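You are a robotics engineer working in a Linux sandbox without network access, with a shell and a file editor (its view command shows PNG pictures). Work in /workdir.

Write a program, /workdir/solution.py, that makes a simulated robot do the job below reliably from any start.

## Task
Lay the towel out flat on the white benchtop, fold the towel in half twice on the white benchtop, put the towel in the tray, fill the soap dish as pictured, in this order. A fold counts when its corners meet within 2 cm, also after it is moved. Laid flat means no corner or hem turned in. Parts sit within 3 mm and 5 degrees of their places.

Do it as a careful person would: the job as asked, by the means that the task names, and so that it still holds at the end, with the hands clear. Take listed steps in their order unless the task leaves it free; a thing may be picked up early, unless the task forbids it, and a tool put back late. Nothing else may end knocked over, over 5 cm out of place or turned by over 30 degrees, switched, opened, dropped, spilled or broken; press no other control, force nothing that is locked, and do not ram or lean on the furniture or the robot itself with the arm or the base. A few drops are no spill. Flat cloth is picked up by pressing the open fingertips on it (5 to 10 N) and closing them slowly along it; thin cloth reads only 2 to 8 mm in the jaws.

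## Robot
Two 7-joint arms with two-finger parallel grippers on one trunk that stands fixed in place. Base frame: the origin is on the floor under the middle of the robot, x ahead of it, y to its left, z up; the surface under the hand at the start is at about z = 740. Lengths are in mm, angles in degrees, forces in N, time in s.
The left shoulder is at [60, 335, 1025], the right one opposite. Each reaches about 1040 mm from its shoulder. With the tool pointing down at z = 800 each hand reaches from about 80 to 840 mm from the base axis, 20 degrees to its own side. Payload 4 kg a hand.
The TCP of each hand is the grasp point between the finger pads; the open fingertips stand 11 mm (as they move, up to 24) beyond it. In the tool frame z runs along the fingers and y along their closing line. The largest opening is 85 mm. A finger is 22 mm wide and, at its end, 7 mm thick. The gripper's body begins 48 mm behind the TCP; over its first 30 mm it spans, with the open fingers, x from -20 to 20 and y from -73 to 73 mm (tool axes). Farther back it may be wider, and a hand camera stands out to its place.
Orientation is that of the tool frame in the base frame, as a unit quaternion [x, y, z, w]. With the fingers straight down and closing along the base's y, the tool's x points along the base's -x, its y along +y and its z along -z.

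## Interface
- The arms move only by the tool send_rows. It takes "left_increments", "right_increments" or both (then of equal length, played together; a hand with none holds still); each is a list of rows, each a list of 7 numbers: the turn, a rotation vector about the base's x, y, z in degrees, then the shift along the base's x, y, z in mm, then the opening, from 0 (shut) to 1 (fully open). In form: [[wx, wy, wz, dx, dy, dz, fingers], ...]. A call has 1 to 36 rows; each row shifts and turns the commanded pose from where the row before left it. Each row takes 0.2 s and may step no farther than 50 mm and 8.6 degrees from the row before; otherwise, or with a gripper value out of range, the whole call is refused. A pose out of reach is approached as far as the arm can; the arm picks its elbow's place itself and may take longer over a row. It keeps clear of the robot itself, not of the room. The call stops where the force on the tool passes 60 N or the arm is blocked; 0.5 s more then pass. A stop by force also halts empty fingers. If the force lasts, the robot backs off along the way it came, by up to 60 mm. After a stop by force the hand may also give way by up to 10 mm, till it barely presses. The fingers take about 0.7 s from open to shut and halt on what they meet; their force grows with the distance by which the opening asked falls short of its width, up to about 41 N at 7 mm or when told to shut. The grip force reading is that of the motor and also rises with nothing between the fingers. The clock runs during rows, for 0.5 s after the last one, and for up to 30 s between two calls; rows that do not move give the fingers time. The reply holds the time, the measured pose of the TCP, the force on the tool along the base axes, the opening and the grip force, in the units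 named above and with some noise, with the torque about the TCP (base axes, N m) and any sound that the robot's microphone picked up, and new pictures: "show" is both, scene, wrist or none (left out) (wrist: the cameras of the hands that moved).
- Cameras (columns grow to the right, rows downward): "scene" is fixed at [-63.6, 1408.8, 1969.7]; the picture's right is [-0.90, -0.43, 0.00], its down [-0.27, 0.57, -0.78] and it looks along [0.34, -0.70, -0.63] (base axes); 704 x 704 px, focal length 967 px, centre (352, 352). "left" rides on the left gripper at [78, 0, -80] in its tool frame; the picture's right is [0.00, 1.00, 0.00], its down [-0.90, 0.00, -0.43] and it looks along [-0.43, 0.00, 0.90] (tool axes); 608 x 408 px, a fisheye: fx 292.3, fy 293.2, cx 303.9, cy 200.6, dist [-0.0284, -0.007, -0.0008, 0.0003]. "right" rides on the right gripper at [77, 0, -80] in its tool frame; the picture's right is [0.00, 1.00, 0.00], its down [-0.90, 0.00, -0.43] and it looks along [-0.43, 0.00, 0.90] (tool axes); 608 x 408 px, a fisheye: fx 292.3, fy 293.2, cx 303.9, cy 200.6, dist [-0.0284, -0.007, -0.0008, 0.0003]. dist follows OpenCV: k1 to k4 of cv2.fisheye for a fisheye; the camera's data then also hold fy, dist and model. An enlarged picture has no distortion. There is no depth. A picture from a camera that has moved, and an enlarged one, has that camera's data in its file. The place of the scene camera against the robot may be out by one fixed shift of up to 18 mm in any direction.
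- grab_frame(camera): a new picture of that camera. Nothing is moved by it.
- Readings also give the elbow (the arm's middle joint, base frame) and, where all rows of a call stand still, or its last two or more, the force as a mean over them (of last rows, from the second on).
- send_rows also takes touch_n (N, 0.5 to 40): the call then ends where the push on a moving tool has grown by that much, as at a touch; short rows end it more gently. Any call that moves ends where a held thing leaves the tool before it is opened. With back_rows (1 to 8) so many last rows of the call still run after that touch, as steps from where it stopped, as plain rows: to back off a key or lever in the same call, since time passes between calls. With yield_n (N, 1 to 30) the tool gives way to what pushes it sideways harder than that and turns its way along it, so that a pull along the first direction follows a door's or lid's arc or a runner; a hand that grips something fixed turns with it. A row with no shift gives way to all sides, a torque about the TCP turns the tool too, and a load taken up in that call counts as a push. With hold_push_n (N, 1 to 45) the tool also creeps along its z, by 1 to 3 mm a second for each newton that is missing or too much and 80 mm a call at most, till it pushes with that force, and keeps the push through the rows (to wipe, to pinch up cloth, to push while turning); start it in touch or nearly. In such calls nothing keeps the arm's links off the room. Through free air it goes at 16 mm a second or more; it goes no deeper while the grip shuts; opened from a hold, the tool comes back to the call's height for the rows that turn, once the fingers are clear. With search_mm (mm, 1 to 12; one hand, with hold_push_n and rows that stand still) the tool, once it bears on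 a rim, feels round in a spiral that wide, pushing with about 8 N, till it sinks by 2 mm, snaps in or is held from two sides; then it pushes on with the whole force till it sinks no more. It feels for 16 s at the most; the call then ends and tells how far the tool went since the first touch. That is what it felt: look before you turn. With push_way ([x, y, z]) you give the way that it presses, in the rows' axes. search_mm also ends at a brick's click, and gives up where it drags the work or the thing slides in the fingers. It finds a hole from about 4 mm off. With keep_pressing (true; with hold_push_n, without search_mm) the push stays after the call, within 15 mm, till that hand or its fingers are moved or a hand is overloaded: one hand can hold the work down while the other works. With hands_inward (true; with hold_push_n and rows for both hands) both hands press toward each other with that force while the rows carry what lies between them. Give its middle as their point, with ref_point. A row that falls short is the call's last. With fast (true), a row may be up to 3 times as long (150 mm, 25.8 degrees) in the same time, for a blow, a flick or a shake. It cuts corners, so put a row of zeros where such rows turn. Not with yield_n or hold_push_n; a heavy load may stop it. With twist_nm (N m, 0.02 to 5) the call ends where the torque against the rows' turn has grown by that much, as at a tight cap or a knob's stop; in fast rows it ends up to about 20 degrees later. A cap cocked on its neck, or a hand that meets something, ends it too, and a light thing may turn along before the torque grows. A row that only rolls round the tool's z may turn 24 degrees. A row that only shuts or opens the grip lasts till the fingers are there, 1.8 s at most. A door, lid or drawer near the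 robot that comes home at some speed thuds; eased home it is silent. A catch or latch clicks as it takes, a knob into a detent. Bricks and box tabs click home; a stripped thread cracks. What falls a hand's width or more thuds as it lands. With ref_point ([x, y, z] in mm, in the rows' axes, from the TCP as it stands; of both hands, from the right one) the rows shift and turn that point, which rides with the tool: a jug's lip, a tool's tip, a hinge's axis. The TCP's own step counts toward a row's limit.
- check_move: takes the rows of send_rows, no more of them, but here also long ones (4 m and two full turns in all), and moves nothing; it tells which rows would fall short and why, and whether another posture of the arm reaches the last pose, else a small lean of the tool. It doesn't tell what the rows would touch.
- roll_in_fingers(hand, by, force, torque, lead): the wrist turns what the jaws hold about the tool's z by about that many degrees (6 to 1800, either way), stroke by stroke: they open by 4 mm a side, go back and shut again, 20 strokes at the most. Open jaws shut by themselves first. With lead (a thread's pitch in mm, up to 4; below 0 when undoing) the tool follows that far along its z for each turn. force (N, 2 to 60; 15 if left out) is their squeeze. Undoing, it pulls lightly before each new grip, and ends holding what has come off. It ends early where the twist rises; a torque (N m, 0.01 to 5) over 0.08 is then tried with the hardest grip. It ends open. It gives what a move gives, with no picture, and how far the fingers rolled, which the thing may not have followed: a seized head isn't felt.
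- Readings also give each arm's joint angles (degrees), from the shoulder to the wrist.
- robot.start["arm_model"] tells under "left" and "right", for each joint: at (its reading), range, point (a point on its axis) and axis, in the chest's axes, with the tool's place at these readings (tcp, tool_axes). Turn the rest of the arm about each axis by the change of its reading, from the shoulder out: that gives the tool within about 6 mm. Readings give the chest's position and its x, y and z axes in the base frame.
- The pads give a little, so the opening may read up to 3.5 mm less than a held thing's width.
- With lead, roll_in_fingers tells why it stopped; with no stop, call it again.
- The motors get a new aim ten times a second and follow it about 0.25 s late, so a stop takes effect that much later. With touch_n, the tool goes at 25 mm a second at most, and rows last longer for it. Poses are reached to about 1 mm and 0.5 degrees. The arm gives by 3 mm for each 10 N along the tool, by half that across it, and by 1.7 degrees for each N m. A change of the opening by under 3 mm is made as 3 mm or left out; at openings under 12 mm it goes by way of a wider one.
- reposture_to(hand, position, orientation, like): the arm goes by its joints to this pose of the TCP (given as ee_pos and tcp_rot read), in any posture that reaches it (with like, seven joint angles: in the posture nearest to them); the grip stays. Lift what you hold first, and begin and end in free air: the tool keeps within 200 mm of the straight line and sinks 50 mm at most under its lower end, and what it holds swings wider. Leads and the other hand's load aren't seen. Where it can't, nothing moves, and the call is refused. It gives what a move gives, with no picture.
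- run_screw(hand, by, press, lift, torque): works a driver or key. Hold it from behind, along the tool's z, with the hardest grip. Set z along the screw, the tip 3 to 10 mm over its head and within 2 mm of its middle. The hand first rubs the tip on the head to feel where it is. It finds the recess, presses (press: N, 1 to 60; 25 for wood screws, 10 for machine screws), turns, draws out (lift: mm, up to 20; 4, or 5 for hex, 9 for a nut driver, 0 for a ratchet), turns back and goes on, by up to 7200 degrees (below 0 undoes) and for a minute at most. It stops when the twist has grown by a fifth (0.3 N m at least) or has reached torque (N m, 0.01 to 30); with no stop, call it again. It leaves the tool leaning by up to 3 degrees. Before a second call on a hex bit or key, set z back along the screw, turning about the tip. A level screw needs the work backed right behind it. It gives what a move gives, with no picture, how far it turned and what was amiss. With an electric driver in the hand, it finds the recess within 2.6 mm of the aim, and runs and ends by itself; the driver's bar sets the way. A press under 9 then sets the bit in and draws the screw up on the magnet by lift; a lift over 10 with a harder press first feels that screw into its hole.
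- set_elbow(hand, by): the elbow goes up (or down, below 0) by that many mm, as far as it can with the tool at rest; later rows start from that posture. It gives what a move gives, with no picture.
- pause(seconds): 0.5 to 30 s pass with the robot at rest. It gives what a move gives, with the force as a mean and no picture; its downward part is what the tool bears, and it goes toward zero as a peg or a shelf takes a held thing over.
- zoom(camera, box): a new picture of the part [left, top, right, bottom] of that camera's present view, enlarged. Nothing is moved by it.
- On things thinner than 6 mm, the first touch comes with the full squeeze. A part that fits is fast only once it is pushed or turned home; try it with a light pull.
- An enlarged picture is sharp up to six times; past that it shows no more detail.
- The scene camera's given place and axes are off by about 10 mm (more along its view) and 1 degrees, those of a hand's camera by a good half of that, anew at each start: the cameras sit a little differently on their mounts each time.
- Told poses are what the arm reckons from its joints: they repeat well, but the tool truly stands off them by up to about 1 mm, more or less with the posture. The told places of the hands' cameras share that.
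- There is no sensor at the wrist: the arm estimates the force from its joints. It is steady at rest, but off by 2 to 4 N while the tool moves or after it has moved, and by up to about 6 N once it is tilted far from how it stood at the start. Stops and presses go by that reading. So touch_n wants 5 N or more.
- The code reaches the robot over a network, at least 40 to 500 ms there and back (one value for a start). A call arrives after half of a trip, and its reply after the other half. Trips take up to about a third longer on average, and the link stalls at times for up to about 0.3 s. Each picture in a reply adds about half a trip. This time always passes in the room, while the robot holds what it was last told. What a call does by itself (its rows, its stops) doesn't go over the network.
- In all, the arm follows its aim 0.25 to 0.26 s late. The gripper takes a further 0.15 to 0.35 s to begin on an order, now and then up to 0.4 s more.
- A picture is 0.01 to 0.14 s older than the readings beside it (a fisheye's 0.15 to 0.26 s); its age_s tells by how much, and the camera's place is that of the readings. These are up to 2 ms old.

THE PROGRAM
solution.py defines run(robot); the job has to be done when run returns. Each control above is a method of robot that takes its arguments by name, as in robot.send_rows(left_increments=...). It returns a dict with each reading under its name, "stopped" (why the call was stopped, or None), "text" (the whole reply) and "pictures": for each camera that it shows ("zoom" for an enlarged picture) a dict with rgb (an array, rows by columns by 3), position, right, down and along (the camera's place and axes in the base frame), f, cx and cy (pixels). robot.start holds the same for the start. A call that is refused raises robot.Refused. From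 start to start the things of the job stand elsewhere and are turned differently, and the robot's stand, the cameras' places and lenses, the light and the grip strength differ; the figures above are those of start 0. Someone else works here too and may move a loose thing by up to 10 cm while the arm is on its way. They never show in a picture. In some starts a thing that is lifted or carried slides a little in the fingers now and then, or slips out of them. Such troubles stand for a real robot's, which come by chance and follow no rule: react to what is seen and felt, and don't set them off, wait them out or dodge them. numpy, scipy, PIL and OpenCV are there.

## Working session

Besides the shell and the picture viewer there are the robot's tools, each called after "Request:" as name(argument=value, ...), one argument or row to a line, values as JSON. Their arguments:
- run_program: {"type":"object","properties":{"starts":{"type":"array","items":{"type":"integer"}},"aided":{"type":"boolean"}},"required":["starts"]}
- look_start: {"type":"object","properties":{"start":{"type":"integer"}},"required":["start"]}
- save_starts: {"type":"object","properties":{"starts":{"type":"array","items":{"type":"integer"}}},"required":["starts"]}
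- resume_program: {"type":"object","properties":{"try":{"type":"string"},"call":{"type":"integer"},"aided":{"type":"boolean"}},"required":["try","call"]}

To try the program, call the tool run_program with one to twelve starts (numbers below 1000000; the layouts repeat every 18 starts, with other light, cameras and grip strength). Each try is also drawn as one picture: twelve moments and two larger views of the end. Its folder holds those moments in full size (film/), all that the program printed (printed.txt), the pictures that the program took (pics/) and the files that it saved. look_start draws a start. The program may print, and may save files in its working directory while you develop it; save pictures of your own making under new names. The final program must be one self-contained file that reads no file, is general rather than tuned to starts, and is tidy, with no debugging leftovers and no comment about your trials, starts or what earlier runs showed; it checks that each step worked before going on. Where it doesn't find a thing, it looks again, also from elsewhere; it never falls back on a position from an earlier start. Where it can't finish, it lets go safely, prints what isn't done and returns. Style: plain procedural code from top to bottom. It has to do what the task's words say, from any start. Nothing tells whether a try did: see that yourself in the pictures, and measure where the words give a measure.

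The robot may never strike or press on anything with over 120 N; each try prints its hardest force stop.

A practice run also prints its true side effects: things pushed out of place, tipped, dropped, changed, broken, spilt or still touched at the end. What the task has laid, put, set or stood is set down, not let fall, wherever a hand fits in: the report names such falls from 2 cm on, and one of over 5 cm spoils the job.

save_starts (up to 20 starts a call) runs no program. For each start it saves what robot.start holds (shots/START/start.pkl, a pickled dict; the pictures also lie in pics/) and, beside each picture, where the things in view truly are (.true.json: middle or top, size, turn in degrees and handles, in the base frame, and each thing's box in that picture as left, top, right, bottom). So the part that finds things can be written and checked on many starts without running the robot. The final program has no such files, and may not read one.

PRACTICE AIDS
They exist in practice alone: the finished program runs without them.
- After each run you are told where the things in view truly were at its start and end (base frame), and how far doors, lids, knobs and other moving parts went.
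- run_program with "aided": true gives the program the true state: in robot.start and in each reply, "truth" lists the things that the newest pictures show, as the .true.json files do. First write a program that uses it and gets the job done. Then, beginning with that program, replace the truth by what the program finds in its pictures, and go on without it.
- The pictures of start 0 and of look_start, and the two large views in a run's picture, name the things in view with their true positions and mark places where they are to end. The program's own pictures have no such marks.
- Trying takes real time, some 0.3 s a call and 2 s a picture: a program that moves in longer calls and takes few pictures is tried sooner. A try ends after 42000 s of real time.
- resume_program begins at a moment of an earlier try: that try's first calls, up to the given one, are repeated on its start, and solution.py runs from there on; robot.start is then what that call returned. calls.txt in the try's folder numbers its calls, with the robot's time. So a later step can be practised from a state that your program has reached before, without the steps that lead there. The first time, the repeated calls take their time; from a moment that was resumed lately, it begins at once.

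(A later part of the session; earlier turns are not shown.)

```bash
cd /workdir && cat src/d_towel.py | head -420
```

```text
# ---------------------------------------------------------------- the towel

def work_middle():
    return vec(S['edge'] + 170, S['left end'] - 255)


def see_towel(place=None, hand='right'):
    """The towel's outline, its tips and its bounding rectangle."""
    clear_view(hand)
    place = work_middle() if place is None else place
    low, high = vec(S['edge'] - 40, place[1] - 440), vec(S['edge'] + 520, place[1] + 520)
    for height in (320, 450):
        pictures = look_down(place, height, hand)
        whole, near = (plan_view(picture, low, high, 4, 1.0) for picture in pictures)
        view = np.where(np.isnan(near), whole, near)
        outline = biggest_outline(cloth_mask(cv2.GaussianBlur(view, (0, 0), 1.0)), low, 1.0)
        if outline is not None and cv2.contourArea(outline) > 8000:
            edges = np.hypot(*slopes(view, 1.2))
            S['towel'], S['picture'], S['view'] = outline, pictures[0], (view, low)
            return dict(fit_rectangle(outline), outline=outline, corners=find_corners(outline, edges[..., 2], low),
                        edges=edges.max(-1), low=low)
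    raise GiveUp('the towel is not to be seen')


def holds_cloth(hand):
    return S['asked'][hand] == 0 and width_of(hand) > 0.9


def check_holds(hands):
    for hand in hands:
        if not holds_cloth(hand):
            raise Mishap(f'the {hand} hand does not hold the towel')


def pinch(spots, height, leans=None):
    """Press open fingertips on the cloth and close them. A spot is (place, yaw, opening, slide while closing)."""
    other = {hand: next((spots[h][0] for h in spots if h != hand), None) for hand in spots}
    level = leans is None
    leans = leans or {hand: lean_at(hand, spots[hand][0], other[hand]) for hand in spots}
    goals = {hand: (vec(*place, height), yaw, leans[hand], width, level)
             for hand, (place, yaw, width, _) in spots.items()}
    apart = {hand: (tip + vec(0, 70 * SIDE[hand] * (len(spots) - 1), 60), *rest) for hand, (tip, *rest) in goals.items()}
    if len(spots) == 2 and length(other['left'] - other['right']) < 170:
        travel(apart, clear=90)
        move({hand: [(*hand_pose(hand, *goal), None)] for hand, goal in goals.items()}, step=30)
    else:
        travel(goals, clear=90)
    for hand in spots:
        for _ in range(3):
            shift([hand], vec(0, 0, -4 - tip_of(hand)[2]), step=5, touch_n=6)
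            if tip_of(hand)[2] < 22:
                break
    shut = {hand: [(pose(hand)[0] + vec(*spots[hand][3], 0), None, 0)] for hand in spots}
    if move(shut, rows=7, rest=2, hold_push_n=12, push_way=DOWN):
        grip(spots, 0, rows=2, rest=2)
    check_holds(spots)


def corner_spot(hand, corner, way, later_turn=0.0, deeper=0.0):
    """How to pinch a corner with the fingers closing along the hem that runs the given way."""
    hem = max(corner['legs'], key=lambda leg: leg @ way)
    inward = across(hem) * np.sign(across(hem) @ corner['inward'])
    width = PINCH + deeper
    place = corner['point'] + hem * (6 + width / 2) + inward * (INSET + deeper / 2)
    return place, yaw_to_close(hand, place, hem, later_turn), width, hem * (width / 2 - 3)


def carry(stations, step=45.0, **options):
    """Take held cloth through stations, each a dict of hand: (tip, yaw)."""
    paths = {hand: [] for hand in stations[0]}
    for station in stations:
        for hand, (tip, yaw) in station.items():
            other = next((station[h][0] for h in station if h != hand), None)
            paths[hand].append((*hand_pose(hand, tip, yaw, lean_at(hand, tip, other)), None))
    stopped = move(paths, step, **options)
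    check_holds(paths)
    return stopped


def release(hands, outward=0):
    """Open and rise. With outward, the hands part as they open, which smooths out what they had gathered."""
    slide = PINCH / 2 * outward
    move({hand: [(pose(hand)[0] + [0, SIDE[hand] * slide, 0], None, PINCH + 4)] for hand in hands},
         rows=5, rest=1)
    shift(hands, vec(0, 0, 50), step=20)


def clear_view(looking):
    """The hand that is not looking goes out of the way, unless it holds the towel."""
    for hand in HANDS:
        if hand != looking and not holds_cloth(hand) and length(tip_of(hand) - parked(hand)[0]) > 50:
            travel({hand: parked(hand)})


def laying_curve(hang, drag, last):
    """The path that keeps hanging cloth taut as it lands: how far the grip is from its goal, and how high."""
    curve = [(hang + drag, hang + 5)]
    for share in (0.03, 0.1, 0.2, 0.35, 0.5, 0.7):
        pull, hanging = 0.8 * share * hang, (1 - share) * hang
        ahead = share * hang + pull * np.arcsinh(hanging / pull)
        height = np.hypot(hanging, pull) - pull
        curve.append((hang - ahead + drag * height / hang, max(height, last + 8)))
    return curve + [(0, last)]


def draw_flat(holds, way, hang, drag, last=7.0):
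    """Lower hanging cloth while drawing it along way. A hold is a hand's last place and its yaw."""
    def station(back, height):
        return {hand: (vec(*(place - way * back), height), yaw) for hand, (place, yaw) in holds.items()}

    carry([station(hang + drag + 15, hang + 55), station(hang + drag + 15, hang + 30)], 35)
    carry([station(*point) for point in laying_curve(hang, drag, last)], 30)


def farthest_tip(towel, place):
    return max(towel['corners'], key=lambda corner: length(corner['point'] - place) + 25 * corner['sure'])


def draw_out(corner, misses):
    """Hang the towel from the left hand and draw it out, so that its lowest corner lies bare. The hand holds on."""
    travel({'right': parked('right')})
    sideways = across(corner['point'] - SHOULDER['left'][:2])
    hem = max(corner['legs'], key=lambda leg: abs(leg @ sideways))
    pinch({'left': corner_spot('left', corner, hem, deeper=min(8 * misses, 24))}, 65)
    start, yaw, middle = tip_of('left'), yaw_of('left'), work_middle()
    carry([{'left': (start + [0, 0, 60], yaw)}, {'left': (vec(*(start[:2] + middle) / 2, 260), yaw)},
           {'left': (vec(*middle, 500), 150)}])
    draw_flat({'left': (vec(middle[0], S['left end'] + 130), 150)}, vec(0, 1), DIAGONAL - 30, 85, last=42)


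def lay_by_two(hang, way, widest, top):
    """Hang the towel from both hands, pull it taut between them, and draw it out along way."""
    left, right = tip_of('left')[:2], tip_of('right')[:2]
    start, bearing = (left + right) / 2, heading(left - right)
    turn = wrap(90 - bearing)
    yaws = {hand: yaw_of(hand) for hand in HANDS}
    slack = min(length(left - right), widest - 40) - 15

    def holds(middle, share, apart):
        return {hand: (middle + SIDE[hand] * apart / 2 * along(bearing + turn * share), yaws[hand] + turn * share)
                for hand in HANDS}

    def station(middle, height, share):
        return {hand: (vec(*place, height), yaw) for hand, (place, yaw) in holds(middle, share, slack).items()}

    carry([station(start, 60, 0), station((start + work_middle()) / 2, top / 2, 0)]
          + [station(work_middle(), top, share) for share in np.linspace(0, 1, 2 + int(abs(turn) / 30))])
    taut = shift(['right'], vec(0, slack - widest, 0), step=5, touch_n=6)
    span = length(tip_of('left') - tip_of('right')) - (14 if taut else 0)
    end = vec(S['edge'] + (300 if way[0] > 0 else 317 - hang), work_middle()[1])
    draw_flat(holds(end, 1, span), way, hang, 100 if way[0] > 0 else 35)
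    return span


def spread(corners, places):
    """Pinch these ends of a long hem (the left hand may hold its end already) and lay the towel out from it."""
    hem = unit(places['left'] - places['right'])
    turn = wrap(90 - heading(hem))
    surest = max(corners.values(), key=lambda corner: corner['sure'])
    way = vec(np.sign(across(hem) @ surest['inward']), 0)
    top = SHORT + 40 if len(corners) == 2 and min(c['sure'] for c in corners.values()) > 0.3 else 440
    pinch({hand: corner_spot(hand, corner, -SIDE[hand] * hem, turn) for hand, corner in corners.items()}, 25)
    lay_by_two(SHORT - INSET, way, LONG - 45, top)
    S['drawn'], S['let go'] = way[0], tip_of('left')[:2]
    release(HANDS, 1)


def untangle(towel, misses):
    """Find a corner, then the one opposite, then one next to them, and lay the towel out by a long hem."""
    tips = [corner for corner in towel['corners'] if within_grasp(corner)]
    near = [corner for corner in tips if length(corner['point'] - SHOULDER['left'][:2]) < 830] or tips
    tail = max(near, key=lambda corner: corner['sure'] + 0.0005 * corner['point'][1]
               - 0.4 * (length(corner['point'] - S['let go']) < 80))
    for _ in range(3):
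        if holds_cloth('left'):
            release(['left'])
        draw_out(tail, misses)
        held = tip_of('left')[:2]
        tail = farthest_tip(see_towel(), held)
        if length(tail['point'] - held) > 385:
            break
    pinch({'right': corner_spot('right', tail, unit(held - tail['point']))}, 25)
    lay_by_two(240, vec(-1, 0), DIAGONAL - 48, 380)
    held, other = tip_of('left')[:2], tip_of('right')[:2]
    release(['right'])
    towel = see_towel()
    tips = [corner for corner in towel['corners'] if corner['sure'] > 0.25 and corner['point'][0] > held[0] + 110]

    def hem_end(corner):
        return max((held, other), key=lambda end: length(end - corner['point']))

    apex = max(tips, key=lambda c: edge_share(towel, c['point'], hem_end(c)) + 0.2 * c['sure'], default=None)
    if apex and hem_end(apex) is held:
        spread({'right': apex}, {'left': held, 'right': apex['point']})
        return
    S['let go'] = held
    release(['left'])
    if apex:
        tail = min(towel['corners'], key=lambda corner: length(corner['point'] - other + (0, 30)) - 130 * corner['sure'])
        spread({'left': apex, 'right': tail}, {'left': apex['point'], 'right': tail['point']})


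def four_corners(towel):
    """The tips nearest to the corners of the bounding rectangle, in turn round it, starting along a long side."""
    u, v = towel['way'] * towel['size'][1] / 2, across(towel['way']) * towel['size'][0] / 2
    return [min(towel['corners'], key=lambda corner: length(corner['point'] - towel['middle'] - place))
            for place in (u + v, v - u, -u - v, u - v)]


def is_flat(towel):
    corners = four_corners(towel)
    sides = [length(a['point'] - b['point']) for a, b in zip(corners, corners[1:] + corners[:1])]
    return (cv2.contourArea(towel['outline']) > 0.935 * SHORT * LONG and all(c['square'] for c in corners)
            and all(0.92 * full < side < full + 8 for side, full in zip(sides, (LONG, SHORT) * 2)))


def within_grasp(corner):
    """Whether a corner lies on the bare bench, clear of the tray."""
    point = corner['point']
    return (S['edge'] + 2 < point[0] < S['edge'] + 370
            and cv2.pointPolygonTest(tray_outline(), tuple(map(float, point)), True) < -12)


def best_hem(towel):
    """The two bare corners that most surely end a long hem, by hand, or None. Not the hem held last, if it can be helped."""
    corners = [corner for corner in towel['corners'] if within_grasp(corner)]
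    hems = []
    for a in corners:
        for b in corners:
            hem = a['point'] - b['point']
            straight = min(max(leg @ unit(hem) * sign for leg in c['legs']) for c, sign in ((a, -1), (b, 1)))
            if hem[1] > 0 and straight > 0.93 and LONG - 45 < length(hem) < LONG + 6:
                fresh = (a['inward'][0] + b['inward'][0]) * S['drawn'] > 0
                bare = min(edge_share(towel, a['point'], b['point']), edge_share(towel, b['point'], a['point']))
                hems.append((min(a['sure'], b['sure']) * bare ** 3 * (2.5 if fresh else 1), {'left': a, 'right': b}))
    merit, hem = max(hems, key=lambda hem: hem[0], default=(0, None))
    return hem if merit > 0.2 else None


def fetch_towel(towel):
    """Lift the towel by its middle, well away from the tray's walls, and lay it down in the working place."""
    def room(point):
        inside, wall = (cv2.pointPolygonTest(line, tuple(point), True) for line in (towel['outline'], tray_outline()))
        return min(inside, abs(wall) - 25, point[0] - S['edge'] - 20)

    place = max((towel['middle'] + (dx, dy) for dx in range(-150, 151, 10) for dy in range(-150, 151, 10)), key=room)
    travel({'right': parked('right')})
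    pinch({'left': (place, 180, 60, vec(0, 0))}, 65)
    carry([{'left': (vec(*spot, height), 180)} for spot, height in ((place, 240), (work_middle() + (0, 100), 400))], 30)
    draw_flat({'left': (work_middle() - (0, 80), 180)}, vec(0, -1), 300, 0, last=25)
    release(['left'])


def put_towel_down():
    """After a mishap: whichever hands still hold the towel lay it on the bench and let go."""
    holding = [hand for hand in ('right', 'left') if holds_cloth(hand)]
    for hand in ('right', 'left'):
        if hand not in holding:
            grip([hand], 50, rows=2)
            unwind(hand)
    if holding:
        middle = np.mean([tip_of(hand) for hand in holding], axis=0)
        if middle[2] > 30 or middle[1] > S['left end']:
            shift(holding, vec(0, 0, max(0, 120 - middle[2])), step=30, touch_n=25)
            shift(holding, vec(*(work_middle() - middle[:2]), 0), step=30, touch_n=25)
            shift(holding, vec(0, 0, 30 - min(tip_of(hand)[2] for hand in holding)), step=30, touch_n=25)
        with suppress(Mishap):
            release(holding)
    for hand in holding:
        unwind(hand)


# ---------------------------------------------------------------- folding

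def drop_hem(hands, way, opening):
    """Let a pinched hem unroll along way: the hind fingers stay where they are while the jaws open."""
    move({hand: [(pose(hand)[0] + vec(*way * (opening - width_of(hand)) / 2, 3), None, opening)] for hand in hands},
         rows=6, rest=1)
    shift(hands, vec(*way * 6, 55), step=12)


def turn_over(starts, goals, way, yaws, depth, leans=None):
    """Pinch a hem so deep with both hands, and turn it over along way until the hands are at their goals.

    With leans the hem is a double one: the right hand's hind finger then scoops both layers from the bench.
    """
    scoop = {hand: 7 * (leans is not None and hand == 'right') for hand in HANDS}
    widths = {hand: depth - 4 + scoop[hand] for hand in HANDS}
    pinch({hand: (starts[hand] + way * (depth - width / 2), yaws[hand], width, way * (width / 2 - 4))
           for hand, width in widths.items()}, 20, leans and {hand: leans[hand] - way * scoop[hand] for hand in HANDS})
    starts = {hand: tip_of(hand)[:2] for hand in HANDS}
    top = 0.45 * length(goals['left'] - starts['left']) + 10

    def station(hand, share, height):
        lean = leans[hand] + way * LEAD[hand] * share if leans else way * LEAD['first'] * share
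        place = starts[hand] + (goals[hand] - starts[hand]) * share
        return (*hand_pose(hand, vec(*place, height), yaws[hand], lean), None)

    for arc, step in ((((0.04, 40), (0.25, 0.8 * top), (0.5, top)), 25), (((0.75, 0.7 * top), (0.95, 38), (1, 18)), 20)):
        move({hand: [station(hand, *point) for point in arc] for hand in HANDS}, step)
        check_holds(HANDS)
    drop_hem(HANDS, way, depth + 4)
    move({hand: [(pose(hand)[0] + vec(*way * -50, 30) + (0, 60 * SIDE[hand], 0), None, None)] for hand in HANDS})


def lies_square(towel):
    """Whether the flat towel lies with its long hems along the bench's front, and with room round them."""
    depths = [corner['point'][0] - S['edge'] for corner in four_corners(towel)]
    return abs(towel['way'][0]) < 0.26 and 0 < min(depths) and max(depths) < 350


def fold_lengthwise(towel):
    """Turn the near hem over onto the far one."""
    corners = sorted((corner['point'] for corner in four_corners(towel)), key=lambda point: point[0])
    near, far = (sorted(pair, key=lambda point: point[1]) for pair in (corners[:2], corners[2:]))
    hem, far_hem = unit(near[1] - near[0]), unit(far[1] - far[0])
    way, half = -across(far_hem), length(near[1] - near[0]) / 2 - 18
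    starts = {hand: np.mean(near, 0) + hem * SIDE[hand] * half for hand in HANDS}
    goals = {hand: np.mean(far, 0) + far_hem * (SIDE[hand] * half - SHEAR) - way * SHORT_OF['first'] for hand in HANDS}
    turn_over(starts, goals, way, {hand: yaw_to_close(hand, starts[hand], way) for hand in HANDS}, 40)


def folding_room(middle, leans):
    """By how much both arms, leaning so, reach a strip that lies here, and the left wrist clears the right shoulder."""
    margins = []
    for hand in HANDS:
        for y, lead in ((175, 0), (-190, LEAD[hand])):
            fingers = Rotation.from_rotvec([lead, leans[hand], 0], degrees=True).apply(DOWN)
            position = vec(*(middle + (-53 * SIDE[hand], y)), BENCH + 10) - 25 * fingers
            margins.append(reach_margin(hand, position, fingers))
            if hand == 'left':
                margins.append(length((position - 310 * fingers - SHOULDER['right'])[:2]) - 215)
    return min(margins)


def folding_leans(middle):
    """How far each wrist leans away from the robot for the second fold. They lean apart to make room for each other."""
    choices = [{'right': far, 'left': far - apart} for apart in (34, 26) for far in (6, 10, 3, 0, -3, 14, 18)]
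    return max(choices, key=lambda leans: min(folding_room(middle, leans), 12))


def folding_place():
    """Where the strip is to lie: near the front edge and the tray, as far as both arms have room there."""
    def merit(place):
        leans = folding_leans(place)
        return min(folding_room(place, leans), 12) - abs(leans['right'] - 6) / 4 - abs(leans['left'] + 28) / 4

    return max((vec(S['edge'] + 92 + dx, S['left end'] - 220 - dy) for dy in range(0, 100, 10) for dx in range(0, 79, 13)),
               key=merit)


def press_on(spots):
    """Set open fingertips on the folded towel. A spot is (place, yaw, opening)."""
    travel({hand: (vec(*place, 40), yaw, lean_at(hand, place), width, True)
            for hand, (place, yaw, width) in spots.items()}, clear=75)
    for hand in spots:
        if not shift([hand], vec(0, 0, -44), step=5, touch_n=6):
            raise Mishap(f'the {hand} hand feels nothing under it')


def slide_towel(places, goals, way, turn=0.0):
    """Press on the towel at places, with the fingers open along way, and slide it over the bench."""
    press_on({hand: (place, yaw_to_close(hand, place, way), 70) for hand, place in places.items()})
    spin = Rotation.from_euler('z', turn, degrees=True)
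    move({hand: [(pose(hand)[0] + vec(*(goals[hand] - places[hand]), 0), spin * pose(hand)[1], None)] for hand in places},
         step=12, hold_push_n=5, push_way=DOWN)
    with suppress(Mishap):  # Cloth that bulged between the fingers may stop the call as it falls back.
        shift(places, vec(0, 0, 80), step=20)


def slide_strip(towel):
    way = towel['way'] * np.sign(towel['way'][1])
    slide_towel({hand: towel['middle'] + SIDE[hand] * way * 140 for hand in HANDS},
                {hand: folding_place() + (0, SIDE[hand] * 140) for hand in HANDS}, way, 90 - heading(way))


def line_end(towel, start, way):
    """Where a line from a point on the towel leaves its outline."""
    points = start + np.arange(0, 420.0)[:, None] * way
    return ([start] + [p for p in points if cv2.pointPolygonTest(towel['outline'], tuple(map(float, p)), False) > 0])[-1]


def fold_across(towel):
    """Turn the strip's left end over onto its right end. The right hand is at the loose hems, the left at the crease."""
    way = -towel['way'] * np.sign(towel['way'][1])

    def end(hand, lengthwise):
        outward = -SIDE[hand] * across(way)
        return line_end(towel, line_end(towel, towel['middle'] + lengthwise * 165, outward) - outward * 22, lengthwise)

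    leans = folding_leans(towel['middle'])
    turn_over({hand: end(hand, -way) for hand in HANDS},
              {hand: end(hand, way) + across(way) * 2 - way * SHORT_OF[hand] for hand in HANDS}, way,
              {hand: 270 + heading(way) for hand in HANDS}, 48, {hand: across(way) * leans[hand] for hand in HANDS})
    S['loose'] = unit(way + across(way))


# ---------------------------------------------------------------- the tray

def loading_place():
    """Where the twice folded towel is to lie for the left hand to take it."""
    return vec(S['edge'] + 100, S['left end'] - 130)


def loose_corner(towel):
    """The corner of the twice folded towel where its four corners lie, and the ways of its long and short side there."""
    ways = [way * np.sign(way @ S['loose']) for way in (towel['way'], across(towel['way']))]
    return towel['middle'] + ways[0] * towel['size'][1] / 2 + ways[1] * towel['size'][0] / 2, *ways


def see_tray():
    """Look at the tray, and at the towel in or beside it."""
    towel = see_towel(S['tray'][0] - (60, 180))
    S['tray'] = find_tray(S['picture'], S['tray'][0] - 300, S['tray'][0] + 300) or S['tray']
    return towel


def scoop_stack(hind, outward, yaw, lean):
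```

```bash
cd /workdir && sed -n 420,560p src/d_towel.py; cat src/c_parts.py
```

```text
def scoop_stack(hind, outward, yaw, lean):
    """One finger holds the folded towel down at hind; the other slides over the bench and curls up all four hems."""
    def station(width):
        slant = min(20, np.degrees(np.arcsin(13 / (width + 7))))
        turn = hand_pose('left', vec(*hind, 0), yaw, lean + outward * slant)[1]
        axes = turn.as_matrix()
        drop = (width / 2 + 7) * abs(axes[2, 1]) + 11 * abs(axes[2, 0])
        return vec(*(hind + outward * width / 2), BENCH + drop) - axes[:, 2] * finger_reach(width), turn

    travel({'right': parked('right')})
    travel({'left': (vec(*(hind + outward * 34), 50), yaw, lean + outward * 10, 68, False)}, clear=75)
    position, turn = station(68)
    move({'left': [(position + [0, 0, 22], turn, None)]}, 15)
    shift(['left'], vec(0, 0, -27), step=5, touch_n=6)
    sunk = vec(0, 0, pose('left')[0][2] - position[2])
    path = [(place + sunk, turn, width) for width in np.linspace(68, 0, 15)[1:] for place, turn in [station(max(width, 14))]]
    if move({'left': path}, rest=2, hold_push_n=12, push_way=DOWN):
        grip(['left'], 0, rows=3, rest=2)
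    check_holds(['left'])


def layer_left_behind(corner, lengthwise, crosswise):
    """Whether cloth still lies where the lifted corner lay."""
    picture = photo(None, 'left')
    learn_white(picture, corner + 70 * lengthwise - 45, corner + 70 * lengthwise + 45)
    patch = [[vec(*(corner - a * lengthwise - b * crosswise), BENCH + 3) for a in range(10, 36)] for b in range(10, 40)]
    return cloth_mask(sample(picture, patch)).mean() > 0.3


def put_in_tray(towel):
    """Take the towel by the middle of its open hems and draw it into the tray."""
    corner, way, crosswise = loose_corner(towel)
    see_tray()
    middle, bearing = S['tray']
    turn = wrap(bearing - heading(way))
    hind = corner - 64 * way - 68 * crosswise
    yaw = yaw_to_close('left', hind, way, turn)
    scoop_stack(hind, way, yaw, -crosswise * np.interp(length(hind - SHOULDER['left'][:2]), (570, 660), (0, 18)))
    place = tip_of('left')[:2]

    def station(place, height, share=0.0):
        return (*hand_pose('left', vec(*place, height), yaw + turn * share, -8 * share * along(bearing)), None)

    move({'left': [station(place, 30), station(place - way * 35, 90)]}, 15)
    if layer_left_behind(corner, way, crosswise):
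        move({'left': [station(place - way * 5, 50), station(place + way * 10, 24)]}, 15)
        drop_hem(['left'], way, 72)
        return
    S['towel at'] = 'tray'
    u, v = (along(heading(side) + turn) for side in (way, crosswise))
    end = middle + 35 * u + 10 * v
    start = end - u * 150
    move({'left': [station(place - way * 80, 150), station(place - way * 100, 225),
                   station((place - way * 100 + start) / 2, 230, 0.5), station(start, 225, 1)]}, 25)
    check_holds(['left'])
    move({'left': [station(end - u * back, height + 12, 1) for back, height in laying_curve(142, 8, 19)]}, 20)
    check_holds(['left'])
    drop_hem(['left'], u, 72)
    S['loose'] = unit(u + v)


def has_size(towel, shortest, longest):
    """Whether the towel's outline is a well filled rectangle with sides between these."""
    return (np.all(shortest < towel['size']) and np.all(towel['size'] < longest)
            and cv2.contourArea(towel['outline']) > 0.8 * np.prod(towel['size']))


def is_strip(towel):
    return has_size(towel, (144, 385), (174, 420))


def is_stack(towel):
    return has_size(towel, (140, 170), (195, 226))


def lies_folded_in_tray():
    towel = see_towel(S['tray'][0] + 60 * S['loose'], 'left')
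    middle, bearing = find_tray(S['picture'], S['tray'][0] - 300, S['tray'][0] + 300) or S['tray']
    reach = np.abs((towel['outline'] - middle) @ np.c_[along(bearing), across(along(bearing))]).max(0)
    return np.all(reach < (138, 113)) and is_stack(towel)


def put_towel_away():
    """Look at the towel and do the step that it is ready for. A step that went wrong leads back to laying it flat."""
    folds, misses = 0, 0
    for _ in range(ROUNDS):
        try:
            if misses:
                put_towel_down()
            towel = see_tray() if S['towel at'] == 'tray' else see_towel()
            S['towel at'] = 'bench'
            if not any(within_grasp(corner) for corner in towel['corners']):
                folds = 0
                fetch_towel(towel)
            elif folds == 2 and is_stack(towel) and all(within_grasp(corner) for corner in towel['corners']):
                if length(towel['middle'] - loading_place()) > 45:
                    slide_towel({'right': towel['middle']}, {'right': loading_place()}, towel['way'])
                else:
                    put_in_tray(see_towel(loose_corner(towel)[0]))
                    if S['towel at'] == 'tray' and lies_folded_in_tray():
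                        return
                    folds = 2 * (S['towel at'] == 'bench')
            elif folds >= 1 and is_strip(towel):
                if abs(towel['way'][0]) > 0.15 or length(towel['middle'] - folding_place()) > 25:
                    slide_strip(towel)
                else:
                    folds = 2
                    fold_across(towel)
            elif is_flat(towel) and lies_square(towel):
                folds = 1
                fold_lengthwise(towel)
            else:
                folds = 0
                hem = best_hem(towel)
                if hem:
                    spread(hem, {hand: corner['point'] for hand, corner in hem.items()})
                else:
                    untangle(towel, misses)
            misses = 0
        except Mishap:
            misses += 1
    raise GiveUp('the towel is not folded and in the tray')


# ---------------------------------------------------------------- the soap dish's parts

def tray_outline():
    middle, bearing = S['tray']
    u = along(bearing)
    return np.float32([middle + 138 * a * u + 113 * b * across(u) for a, b in ((1, 1), (1, -1), (-1, -1), (-1, 1))])


def room_at(place, without):
    """Distance from a place to the nearest other part, or to the towel."""
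    gaps = [length(place - other) - PARTS[name]['radius'] for name, other in S['parts'].items() if name != without]
    return min(gaps + [-cv2.pointPolygonTest(S['towel'], tuple(map(float, place)), True)])


def best_grip(name, places):
    """The yaw and turn that reach all these places and leave the fingers and the camera most room."""
    def merit(yaw, turn):
        fingers = turn.apply([0, 0, 1])
        if not all(within_reach('right', vec(*place, BENCH + z), fingers) for place in places for z in (30, 120)):
            return -1000
        out = PARTS[name]['grip'] / 2 + 14
        room = min(room_at(place + sign * out * along(yaw + 90), name) for place in places for sign in (1, -1))
        camera = max(place[0] - 100 * along(yaw)[0] for place in places) - S['edge']
        return min(room, 28) - 0.2 * max(0, camera - 380) - 57 * length(fingers[:2]) - abs(yaw - 180) / 100

    return max(((yaw, hand_pose('right', (*place, height), yaw, level=True)[1]) for yaw in range(75, 286, 15)
                for place in places for height in (0, 110)), key=lambda choice: merit(*choice))


def hover_camera(place, yaw, height, width):
    """Hold the right camera straight over a place and take the whole view."""
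    travel({'right': (vec(*(place + 78 * along(yaw)), height), yaw, vec(0, 0), width, False)}, clear=95)
    return photo()


def measure(whole, name, guess, lift=0.0, within=35):
    """The exact middle of a part that should lie near guess, or None."""
    picture = close_up(whole, guess, PARTS[name]['rim'] + lift, 80)
    place, fit = spot_part(picture, name, guess - within, guess + within, 0.7, lift)
    if fit < (0.15 if name == 'loofah' else 0.3):
        return None
    place, share = fit_rim(picture, name, place, lift)
    return place if share > 0.5 else None


def pick_part(name, goal):
    """Grip a part by its top. Gives the yaw, and how far the middle of the part's foot is from the TCP."""
    part = PARTS[name]
    yaw, turn = best_grip(name, [S['parts'][name], goal])
    wide = min(part['grip'] + 16, 85)
    place = measure(hover_camera(S['parts'][name], yaw, 110, wide), name, S['parts'][name])
    if place is None:
        raise Mishap(f'the {name} is not where it was')
    S['parts'][name] = place
    fingers = turn.apply([0, 0, finger_reach(part['grip'])])
    position = vec(*place, BENCH + part['hold']) - fingers
    move({'right': [(position + [0, 0, 95], turn, wide), (position + [0, 0, 56 - part['hold']], turn, wide)]})
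    if move({'right': [(position, turn, wide)]}, step=5, touch_n=10):
        raise Mishap(f'the fingers met something beside the {name}')
    grip(['right'], part['grip'] - part['squeeze'], rows=3, rest=3)
    S['held'] = name
    check_part()
    return yaw, vec(*place, BENCH) - pose('right')[0]


def check_part():
    """A hard part keeps the jaws wider than asked for as long as it is between them."""
    name = S['held']
    empty = name != 'loofah' and width_of('right') < S['asked']['right'] + 1.5
    if empty or 'left the tool' in str(S['reply']['stopped']):
        S['held'] = None
        raise Mishap(f'the {name} is not in the fingers')


def clearance(name, start, goal):
    """How high a part must be lifted to pass what lies between two places."""
    path = np.linspace(start, goal, 40)
    heights = [PARTS[other]['height'] + 12 for other, place in S['parts'].items() if other != name
               and np.linalg.norm(path - place, axis=1).min() < PARTS[name]['radius'] + PARTS[other]['radius'] + 16]
    on_towel = max(cv2.pointPolygonTest(S['towel'], tuple(map(float, p)), True) for p in path[8:]) > -45
    return max(heights + [85 if on_towel else 10])


def carry_part(offset, goal, lift):
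    """Take the held part's foot over a place, at this height above the bench."""
    here = pose('right')[0]
    there = vec(*goal, BENCH + lift) - offset
    try:
        move({'right': [(vec(*here[:2], max(here[2], there[2])), None, None),
                        (vec(*there[:2], max(here[2], there[2])), None, None), (there, None, None)]}, step=25)
    finally:
        check_part()


def offset_in_hand(name, offset):
    """Where the held part really sits in the fingers; it may have slid or been lost."""
    foot = pose('right')[0] + offset
    place = measure(photo(), name, foot[:2], foot[2] - BENCH, 12)
    if place is None:
        raise Mishap(f'the {name} is not seen in the fingers')
    return vec(*place, foot[2]) - pose('right')[0]


def let_go_of_part():
    """Open and rise; a part that is still held is first set down where there is room."""
    name, S['held'] = S['held'], None
    if name and tip_of('right')[2] > PARTS[name]['hold'] + 3:
        place = free_place(name, S['right end'] + 450, tip_of('right')[:2])
        here = tip_of('right')
        move({'right': [(pose('right')[0] + vec(*(spot - here[:2]), height - here[2]), None, None)
                        for spot, height in ((here[:2], 100), (place, 100), (place, PARTS[name]['hold'] + 20))]})
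        shift(['right'], vec(0, 0, -20), step=4, touch_n=8)
        S['parts'][name] = place
    grip(['right'], min(85, width_of('right') + 14), rows=2, rest=2)
    shift(['right'], vec(0, 0, max(0, 100 - tip_of('right')[2])), step=30)


def move_part(name, goal):
    offset = pick_part(name, goal)[1]
    lift = clearance(name, S['parts'][name], goal)
    carry_part(offset, goal, lift)
    if shift(['right'], vec(0, 0, -lift), step=5, touch_n=8) and pose('right')[0][2] + offset[2] > BENCH + 9:
        check_part()
        raise Mishap(f'something lies where the {name} was to go')
    S['held'], S['parts'][name] = None, goal
    let_go_of_part()


def free_place(name, leftmost, near):
    """A roomy place on the bench for a part, no further left than leftmost."""
    places = [vec(x, y) for x in np.arange(S['edge'] + 45, S['edge'] + 311, 8)
              for y in np.arange(S['right end'] + 42, max(leftmost, S['right end'] + 43), 8)
              if length((x, y) - SHOULDER['right'][:2]) < 675
              and (name == 'dish' or length((x, y) - S['dish home']) > 60)]
    places = sorted(places, key=lambda p: min(room_at(p, name), 65) - 0.01 * length(p - near) - 0.03 * p[1])
    return max(places[::-1][:200], key=lambda p: min(room_at(p, name), 65) - 0.1 * clearance(name, near, p))


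def put_dish_back():
    home = S['dish home']
    for _ in range(5):
        find_parts()
        goal = max((home + r * along(a) for r in (0, 15, 30) for a in range(0, 360, 30)),
                   key=lambda p: min(room_at(p, 'dish'), 55))
        if length(S['parts']['dish'] - home) < 40 or room_at(goal, 'dish') < 42:
            return
        try:
            move_part('dish', goal)
        except Mishap:
            let_go_of_part()


def make_room():
    """Move parts that lie where the towel is to be spread to the right end of the bench."""
    limit = min(S['left end'] - 555, folding_place()[1] - 305)
    limits = {name: limit - 35 * (name == 'dish') for name in PARTS}
    for _ in range(12):
        inside = [name for name, place in S['parts'].items()
                  if place[1] > limits[name] + 8 and place[0] < S['edge'] + 410]
        if not inside:
            return
        name = 'dish' if 'dish' in inside else min(inside, key=lambda n: S['parts'][n][1])
        try:
            move_part(name, free_place(name, limits[name], S['parts'][name]))
            if len(inside) == 1:
                find_parts()
        except Mishap:
            let_go_of_part()
            find_parts()
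    raise GiveUp('no room could be made for the towel')


def insert_part(name):
    """Carry a part to the dish, lower it into the mouth and let go."""
    part, dish = PARTS[name], S['parts']['dish']
    yaw, offset = pick_part(name, dish)
    rim = BENCH + PARTS['dish']['rim']
    carry_part(offset, dish + 78 * along(yaw), rim + 30 - BENCH)
    dish = measure(photo(), 'dish', dish)
    if dish is None:
        raise Mishap('the dish is not where it was')
    S['parts']['dish'] = dish
    offset = offset_in_hand(name, offset)
    position = vec(*dish, rim) - offset
    move({'right': [(position + [0, 0, 25], None, None), (position + [0, 0, 5], None, None)]}, step=25)
    move({'right': [(position + [0, 0, 3], None, None)]})
    shift(['right'], vec(0, 0, -part['enters'] - 6), step=2, touch_n=7)
    entered = position[2] - pose('right')[0][2]
    if not part['enters'] - 2.5 < entered < part['enters'] + 2.5:
        raise Mishap(f'the {name} did not go into the dish')
    if name == 'lid':
        shift(['right'], vec(0, 0, 0), rows=5, hold_push_n=12)
    else:
        shift(['right'], vec(0, 0, 1.5))
    S['held'] = None
    let_go_of_part()


def sits_in_dish(name):
    """Whether the part is seen in its seat: by its rim round the dish's middle, and the grid by its slats."""
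    dish = S['parts']['dish']
    picture = close_up(hover_camera(dish, 180, 130, 85), dish, 50, 70)
    dish, fit = spot_part(picture, 'lid' if name == 'lid' else 'dish', dish - 12, dish + 12, 0.7,
                          PARTS['lid']['seat'] * (name == 'lid'))
    if name == 'lid':
        return fit > 0.42 and length(dish - S['parts']['dish']) < 8
    patch = np.nan_to_num(plan_view(picture, dish - 16, dish + 16, 17, 0.5))
    slats = np.median(np.abs(cv2.GaussianBlur(patch[..., 2], (0, 0), 2) - cv2.GaussianBlur(patch[..., 2], (0, 0), 6.3)))
    if name == 'grid':
        return fit > 0.2 and slats > 0.024 and np.median(patch[..., 1]) > 0.025
    return slats < 0.024 and spot_part(picture, name, dish - 8, dish + 8, 0.7, PARTS[name]['seat'])[1] > 0.42


def fit_part(name):
    for _ in range(6):
        try:
            insert_part(name)
        except Mishap:
            let_go_of_part()
        if sits_in_dish(name):
            S['fitted'].append(name)
            del S['parts'][name]
            return
        find_parts()
    raise GiveUp(f'the {name} could not be put in')
```

```bash
cd /workdir && for f in dev/build.sh dev/dbg.py dev/x1.py dev/x7b.py dev/st.py dev/chk.py dev/story.py dev/folds.py dev/ex.py dev/exm.py dev/crop.py; do echo "=== $f"; cat $f; done; ls runs | tail -30; nproc; free -g
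```

```text
=== dev/build.sh
cat src/a_vision.py src/b_motion.py src/c_parts.py src/d_towel.py src/e_run.py ${1:+dev/dbg.py dev/$1.py} > solution.py
python -m pyflakes solution.py 2>/dev/null || python -c "import ast;ast.parse(open('solution.py').read())"
=== dev/dbg.py


# ======== dev harness
import pickle, traceback, functools
LOG = open('log.txt', 'w'); JL = open('joints.txt', 'w')
NM = {'soap': 'round soap', 'grid': 'drain grid', 'loofah': 'loofah pad', 'dish': 'soap dish', 'lid': 'dish lid'}
def fmt(v):
    if isinstance(v, dict): return '{' + ' '.join('%s:%s' % (k, fmt(x)) for k, x in v.items() if k not in ('rgb', 'outline', 'corners', 'legs', 'flaws', 'edges', 'low')) + '}' if 'rgb' not in v else 'pic'
    if isinstance(v, np.ndarray) and v.size > 12: return 'arr'
    if isinstance(v, (list, tuple, np.ndarray)): return '(' + ','.join(fmt(x) for x in v) + ')'
    if isinstance(v, (float, np.floating)): return '%.2f' % v if abs(v) < 3 else '%.1f' % v if abs(v) < 100 else '%.0f' % v
    if isinstance(v, Rotation): return 'R'
    return str(v)
def log(*a):
    LOG.write('%6.1f #%d ' % (S.get('reply', {}).get('clock', 0), CALLS[0]) + ' '.join(x if isinstance(x, str) else fmt(x) for x in a) + '\n'); LOG.flush()
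ID = ['']; TRUTH = {}; CALLS = [0]; VIEWS = [0]
class Spy:
    def __init__(self, robot): self.r = robot; self.start = robot.start; self.Refused = robot.Refused; self.see(robot.start)
    def see(self, r):
        for t in r.get('truth', []) or []: TRUTH[t['name']] = t
    def __getattr__(self, n):
        f = getattr(self.r, n)
        def g(**k):
            r = f(**k); self.see(r)
            if n != 'grab_frame': CALLS[0] += 1
            if 'left_joint angles' in r: JL.write('%d %s %s %s\n' % (CALLS[0], n, fmt(r['left_joint angles']), fmt(r['right_joint angles']))); JL.flush()
            if r.get('stopped') and 'touch_n' not in k: log('STOP', r['stopped'])
            return r
        return g
def hands():
    r = S['reply']
    return ' '.join('%s%s w%.1f F%s' % (h[0].upper(), fmt(tip_of(h)), width_of(h), fmt([int(x) for x in r[h + '_ft_force']])) for h in HANDS)
def spy(name, show_args=True, show_hands=False):
    f = globals()[name]
    def g(*a, **k):
        if show_args == 2: log('>', name, a)
        try: r = f(*a, **k)
        except Exception as e:
            if not getattr(e, 'seen', 0): log('!!', name, repr(e), hands(), S['reply']['left_joint angles'], S['reply']['right_joint angles']); e.seen = 1
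            raise
        if show_args != 2: log(name, a if show_args else '', '->', r, hands() if show_hands else '')
        return r
    globals()[name] = g
def towel_hook():
    f = globals()['see_towel']
    def g(*a, **k):
        t = f(*a, **k); view, low = S['view']; T = TRUTH.get('towel', {})
        G = np.nan_to_num(view); im = np.exp(np.stack([G[..., 2] - G[..., 1], G[..., 2], G[..., 2] + G[..., 0]], -1)) - 10
        im = im.clip(0, 255).astype(np.uint8)[::-1, ::-1].copy(); H, W = im.shape[:2]
        px = lambda p: (int(W - 1 - (p[1] - low[1])), int(H - 1 - (p[0] - low[0])))
        for i, c in enumerate(T.get('own_corners', [])): cv2.circle(im, px(c), 4, (255, 0, 0), 1); cv2.putText(im, 'c%d' % i + (' z%d' % (c[2] - 740) if c[2] > 745 else ''), (px(c)[0] + 6, px(c)[1] + 22), 0, .55, (255, 0, 0), 2)
        for c in t['corners']: cv2.putText(im, '%.2f' % c['sure'], (px(c['point'])[0] + 6, px(c['point'])[1] - 6), 0, .6, (0, 110, 0), 2)
        cv2.putText(im, '%s v%d t%d %s gap%.0f' % (ID[0], VIEWS[0], S['reply']['clock'], fmt(t['size']), t['gap']), (150, 25), 0, .8, (0, 0, 255), 2)
        cv2.imwrite('v%02d.jpg' % VIEWS[0], im[30:, 130:-100] if 0 else im[:, 130:-100])
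        pickle.dump(dict(view=view.astype(np.float16), low=low, truth=T, left=tip_of('left'), holds=holds_cloth('left'), edge=S['edge'], tray=S['tray']), open('v%02d.pkl' % VIEWS[0], 'wb'))
        log('VIEW', VIEWS[0], 'size', t['size'], 'gap', cv2.contourArea(t['outline']) / np.prod(t['size']), 'true', T.get('own_corners'), T.get('lies_open'), [(c['point'], c['sure']) for c in t['corners'] if c['sure'] > .1]); VIEWS[0] += 1
        return t
    globals()['see_towel'] = g
towel_hook()
for n in ['pinch', 'lay_by_two', 'is_flat']: spy(n, True, True)
for n in ['measure', 'fit_mount']: spy(n, n == 'measure')
for n in ['move_part', 'insert_part', 'spread', 'untangle', 'draw_out', 'put_towel_down', 'release', 'unwind']: spy(n, 2)
for n in ['pick_part', 'offset_in_hand']: spy(n, True, True)
spy('carry', False, True)
def layout(robot):
    p = np.array(robot.start['left_ee_pos'][:2])
    T = {t['name']: t for t in robot.start.get('truth', [])}
    if 'towel' not in T: return -1
    return {573:0, 638:1, 572:2, 570:3, 469:4, 444:5, 628:6, 538:7, 627:8, 532:9, 585:10, 555:11, 452:12, 513:13, 500:14, 554:15, 355:16, 511:17}.get(int(T['towel']['centre'][0]), -1)
SNAP = [0]
def snap(tag, half=85):
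    sc = S.get('scene') or S.setdefault('scene', S['robot'].grab_frame(camera='scene')['pictures']['scene']); hs = [h for h in HANDS if S['asked'][h] < 60] or ['left']
    p = np.mean([tip_of(h) for h in hs], 0); p[2] = BENCH + p[2] / 2 + 20
    r = np.array([sc['right'], sc['down'], sc['along']]) @ (p - sc['position']); c = np.clip(352 + sc['f'] * r[:2] / r[2], half, 704 - half)
    im = S['robot'].zoom(camera='scene', box=[int(c[0] - half), int(c[1] - half), int(c[0] + half), int(c[1] + half)])['pictures']['zoom']['rgb']
    im = cv2.resize(im[..., ::-1], (500, 500), interpolation=cv2.INTER_AREA); cv2.putText(im, '%s %d %s' % (ID[0], SNAP[0], tag), (5, 25), 0, .9, (0, 0, 255), 2)
    cv2.imwrite('s%02d.jpg' % SNAP[0], im); T = TRUTH.get('towel', {}); log('SNAP', SNAP[0], tag, T.get('own_corners'), T.get('lies_open'), hands(), S['reply']['left_joint angles'], S['reply']['right_joint angles']); SNAP[0] += 1
def snap_after(name):
    f = globals()[name]
    def g(*a, **k):
        r = f(*a, **k)
        if S.get('snap'): snap(name)
        return r
    globals()[name] = g

=== dev/x1.py
for n in ['fold_lengthwise', 'fold_across', 'put_in_tray', 'slide_towel']: spy(n, 2)
for n in ['sits_in_dish', 'lies_in_tray']: spy(n)
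for n in ['sweep', 'turn_over']: spy(n, False, True)
_sw, _un, _away = sweep, untangle, put_towel_away
def sweep(a, b, p):
    if a < 50: snap('before%d' % a, 70)
    _sw(a, b, p)
def untangle(*a):
    if S['reply']['clock'] > 720: raise GiveUp('time')
    _un(*a)
def put_towel_away():
    try: _away()
    except GiveUp as e: log('GAVE UP', repr(e)); print('towel:', e)
ROUNDS = 16
real_run, real_room = run, make_room
def make_room():
    log('ready', S['edge'], S['right end'], S['left end'], S['parts'], S['tray'], S['white'], S['mount']); real_room(); log('room', S['parts'])
def run(robot):
    ID[0] = 's%d' % layout(robot)
    try: real_run(Spy(robot))
    except Exception: log(traceback.format_exc()); raise
    log('END', {n: t.get('centre', t.get('middle', t.get('top'))) for n, t in TRUTH.items() if n in NM.values()})
=== dev/x7b.py
for n in ['scoop_stack']: spy(n, False, True)
spy('layer_left_behind')
_dh, _lb = drop_hem, layer_left_behind
def drop_hem(*a):
    snap('landed', 70); _dh(*a); snap('opened', 70)
def layer_left_behind(*a):
    cv2.imwrite('lift.jpg', photo(None, 'left')['rgb'][..., ::-1]); snap('up', 70); return _lb(*a)
def run(robot):
    restore(robot, 7); S['loose'] = unit((1, -1))
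    try:
        t = see_towel(); slide_towel({'right': t['middle']}, {'right': loading_place()}, t['way'])
        t = see_towel(); put_in_tray(see_towel(loose_corner(t)[0]))
        log('in tray', lies_folded_in_tray(), S['tray'], S['white'])
    except Exception as e:
        log(traceback.format_exc(), hands(), S['reply']['left_joint angles'], S['reply']['right_joint angles']); print(repr(e))
=== dev/st.py
STATES = {
 7: dict(edge=374, R=-462, L=256, mount=(5.7,-3.1,-5.0,0.30,0.49,0.61), white=(0.06,0.10), tray=((703,390),9.3), parts={'soap':(587,-416),'grid':(683,-415),'loofah':(539,-339),'dish':(434,-329),'lid':(808,-343)}),
 15: dict(edge=326, R=-414, L=296, mount=(-6.5,1.73,11.8,-0.12,0.16,0.13), white=(-0.01,0.05), tray=((520,444),16.6), parts={'soap':(628,-370),'grid':(412,-292),'loofah':(475,-346),'dish':(380,-370),'lid':(574,-288)}),
}
def restore(robot, k):
    d = STATES[k]; ID[0] = 's%d' % k
    S.update(robot=Spy(robot), reply=robot.start, asked={h: min(85., float(robot.start[h + '_width'])) for h in HANDS}, fitted=[], held=None, drawn=-1)
    S.update({'edge': d['edge'], 'right end': d['R'], 'left end': d['L'], 'mount': {'right': vec(*d['mount']), 'left': np.zeros(6)}, 'white': {'right': vec(*d['white']), 'left': np.zeros(2)}, 'tray': (vec(*d['tray'][0]), d['tray'][1]), 'towel at': 'bench', 'let go': vec(0, 0)})
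    S['parts'] = {n: vec(*p) for n, p in d['parts'].items()}; S['dish home'] = S['parts']['dish']
def tell(tag):
    S['robot'].zoom(camera='scene', box=[200, 200, 500, 500]); log('SNAP 0', tag, TRUTH['towel']['own_corners'], hands())
=== dev/chk.py
import pickle,glob,sys,re
exec(open('src/a_vision.py').read())
def load(f):
    d=pickle.load(open(f,'rb')); view=d['view'].astype(np.float32); low=d['low']
    outline=biggest_outline(cloth_mask(cv2.GaussianBlur(view,(0,0),1.0)),low,1.0)
    t=dict(fit_rectangle(outline),outline=outline,low=low,view=view)
    C=np.array(d['truth']['own_corners']); D=np.linalg.norm(C[:,None,:2]-C[None,:,:2],axis=2)
    if t['size'][1]>330: kind='strip'; bad=np.sort(D,1)[:,1].max()
    else: kind='stack'; bad=D.max()
    return t,kind,bad,C,d
def views(runs):
    for r in runs:
        for f in sorted(glob.glob('runs/%s*/v*.pkl'%r)):
            log=open(f.rsplit('/',1)[0]+'/log.txt').read(); v=int(f[-6:-4]); m=re.search(r'VIEW %d size \((\S+),(\S+)\) gap (\S+)'%v,log)
            a,b,g=map(float,m.groups())
            if g>0.78 and 138<a<200 and (165<b<230 or 380<b<425): yield f
def lines(view):
    g=np.nan_to_num(view[...,2]); return np.hypot(*np.gradient(cv2.GaussianBlur(g,(0,0),1.0)-cv2.GaussianBlur(g,(0,0),3.0)))
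if __name__=='__main__':
  ims=[]
  for f in views(sys.argv[1:]):
    t,kind,bad,C,d=load(f); L=lines(t['view']); m=np.zeros(L.shape,np.uint8); cv2.fillPoly(m,[(t['outline']-t['low'])[:,::-1].astype(np.int32)],1); dist=cv2.distanceTransform(m,cv2.DIST_L2,5)
    o=[np.sort(L[dist>k])[-60] for k in (15,20,25,30,40)]
    print(f[5:-4],kind,'bad %d'%bad,t['size'].round(),'fill %.2f gap %.0f'%(cv2.contourArea(t['outline'])/np.prod(t['size']),t['gap']),'med %.4f'%np.median(L[dist>25]),np.round(o,3))
=== dev/story.py
import sys,re,glob,numpy as np
for run in sys.argv[1:]:
  for d in sorted(glob.glob('runs/%s*'%run)):
    out=[]; last=''
    for l in open(d+'/log.txt'):
        m=re.search(r'VIEW (\d+) size \((\S+),(\S+)\) gap (\S+) true (\(\(.*?\)\)) (\S+)',l)
        if m:
            C=np.array(eval(m.group(5))); o='v%s'%m.group(1)
            if last in('fold_lengthwise','fold_across','put_in_tray','slide_towel'):
                o+='[%sx%s f%s '%m.group(2,3,4); D=np.linalg.norm(C[:,None,:2]-C[None,:,:2],axis=2)
                if last=='fold_lengthwise' or (last=='slide_towel' and D.max()>300):
                    P=[sorted(p,key=lambda c:-c[2]) for p in (sorted(C,key=lambda c:-c[1])[:2],sorted(C,key=lambda c:-c[1])[2:])]
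                    o+=' '.join('%d,%d,z%d'%(*(p[0]-p[1])[:2],p[0][2]-740) for p in P)+']'
                else:
                    Z=C[np.argsort(-C[:,2])]; o+='MAX%d '%D.max()+' '.join('%d,%d,z%d'%(*(c-Z[3])[:2],c[2]-740) for c in Z[:3])+']'
            else: o+='(%s)'%m.group(6)
            out.append(o); last=''; continue
        m=re.search(r'#\d+ > (\w+)',l)
        if m:
            n=m.group(1)
            if n in('fold_lengthwise','fold_across','put_in_tray','slide_towel'): last=n
            s={'untangle':'U','spread':'S','fold_lengthwise':'\n   F1','fold_across':'F2','put_in_tray':'TRAY','slide_towel':'slide','insert_part':'i','move_part':'m'}.get(n)
            if s: out.append(s)
        m=re.search(r'!! (\w+) \w+\(.(.*?).\)',l)
        if m: out.append('!!'+m.group(2).replace('the ','').replace('hand did not get there: ','')[:42]+';')
        if 'sits_in_dish' in l and 'False' in l: out.append('NOTSEEN')
    print(d[5:],' '.join(out))
=== dev/folds.py
import sys,re,glob,numpy as np
for d in sorted(glob.glob('runs/%s*'%sys.argv[1]),key=lambda s:int(s.split('start')[1])):
    on=False; out=[]
    for l in open(d+'/log.txt'):
        if '> fold_lengthwise' in l: on=True; out.append('\n  F1')
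        if '> untangle' in l or '> spread' in l or '> insert' in l or '> move_part' in l: on=False
        if not on: continue
        if '> fold_across' in l: out.append('F2')
        m=re.search(r'#(\d+) (pinch|sweep) .*L\(.*?,([-\d.]+)\) w([\d.]+).*R\(.*?,([-\d.]+)\) w([\d.]+)',l)
        if m: out.append('p(%s,%s)'%(m.group(4),m.group(6)) if m.group(2)=='pinch' else 'sw#%s(z%s w%s)'%(m.group(1),m.group(3),m.group(4)))
        m=re.search(r'(SNAP \d+ \w+|VIEW \d+ size \S+ gap \S+) (?:true )?(\(\(.*?\)\))',l)
        if m and any(o.startswith('sw') for o in out[len(out)-out[::-1].index('\n  F1'):]):
            C=np.array(eval(m.group(2))); D=np.linalg.norm(C[:,None,:2]-C[None,:,:2],axis=2); Z=C[np.argsort(-C[:,2])]
            out.append('\n      '+m.group(1).replace('size ','').replace('gap ','')+' MAX%d '%D.max()+' '.join('%d,%d,z%d'%(*(c-Z[3])[:2],c[2]-740) for c in Z))
    print(d[5:],' '.join(out))
=== dev/ex.py
import sys,re,glob,numpy as np
for d in sorted(glob.glob('runs/%s*'%sys.argv[1])):
  for l in open(d+'/log.txt'):
    m=re.search(r'(SNAP \d+ \w+|VIEW \d+ size \S+ gap \S+) (?:true )?(\(\(.*?\)\))',l)
    if m:
        C=np.array(eval(m.group(2))); D=np.linalg.norm(C[:,None,:2]-C[None,:,:2],axis=2); Z=C[np.argsort(-C[:,2])]
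        print('   ',m.group(1),'MAX%d '%D.max()+' '.join('%d,%d,z%d'%(*(c-Z[3])[:2],c[2]-740) for c in Z))
    elif re.search(r'pinch|sweep|!!|in tray|Trace|Error',l): print(re.sub(r'\(\{.*\}\)','',l.strip())[:200])
=== dev/exm.py
import cv2,numpy as np,glob,subprocess,sys
r=sys.argv[1]; d=glob.glob('runs/%s_*'%r)[0]; k=d.split('start')[1]; v=len(glob.glob(d+'/v*.pkl'))-1
subprocess.run(f'python dev/crop.py {r} 150 1.5 1 {k}:{v}',shell=True)
I=[cv2.resize(cv2.imread(f),(450,450)) for f in sorted(glob.glob(d+'/s*.jpg'))]+[cv2.imread('view/m.png')]+[cv2.resize(cv2.imread(f)[:,100:508],(450,450)) for f in glob.glob(d+'/lift.jpg')]
while len(I)%3: I.append(I[0]*0)
cv2.imwrite('/workdir/view/m.png',np.vstack([np.hstack(I[i:i+3]) for i in range(0,len(I),3)]))
=== dev/crop.py
import sys,pickle,cv2,numpy as np
# usage: crop.py RUN half scale cols k:v k:v ...
run,half,sc,cols=sys.argv[1],int(sys.argv[2]),float(sys.argv[3]),int(sys.argv[4]); out=[]
for a in sys.argv[5:]:
    k,v=a.split(':'); d=pickle.load(open(f'runs/{run}_start{k}/v{int(v):02d}.pkl','rb')); G=np.nan_to_num(d['view'].astype(np.float32)); low=d['low']
    im=(np.exp(np.stack([G[...,2]-G[...,1],G[...,2],G[...,2]+G[...,0]],-1))-10).clip(0,255).astype(np.uint8)
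    T=d['truth']; c=np.array(T.get('centre',T.get('middle'))[:2]); P=cv2.copyMakeBorder(im,300,300,300,300,0); i,j=(c-low+300).astype(int)
    o=cv2.resize(P[i-half:i+half,j-half:j+half][::-1,::-1],None,fx=sc,fy=sc,interpolation=cv2.INTER_CUBIC)
    o=cv2.convertScaleAbs(o,alpha=190/max(1,np.percentile(o,90)))
    for q in T['own_corners']:
        p=(int((half-(q[1]-c[1]))*sc),int((half-(q[0]-c[0]))*sc)); cv2.circle(o,p,2,(255,0,0),-1); cv2.putText(o,'%d'%(q[2]-740),(p[0]+3,p[1]-3),0,.35,(255,0,0),1)
    cv2.putText(o,a,(3,16),0,.6,(0,0,255),2); out.append(o)
while len(out)%cols: out.append(np.zeros_like(out[0]))
cv2.imwrite('view/m.png',np.vstack([np.hstack(out[i:i+cols]) for i in range(0,len(out),cols)]))
027_start12
027_start15
027_start16
027_start7
028_start7
029_start7
030_start7
031_start7
032_start7
033_start7
034_start7
035_start7
036_start7
037_start0
037_start1
037_start12
037_start16
037_start2
037_start3
037_start4
037_start5
037_start6
037_start7
037_start8
037_start9
038_start7
039_start7
040_start7
041_start7
042_start7
2
               total        used        free      shared  buff/cache   available
Mem:               3           0           3           0           0           3
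Swap:              0           0           0
```

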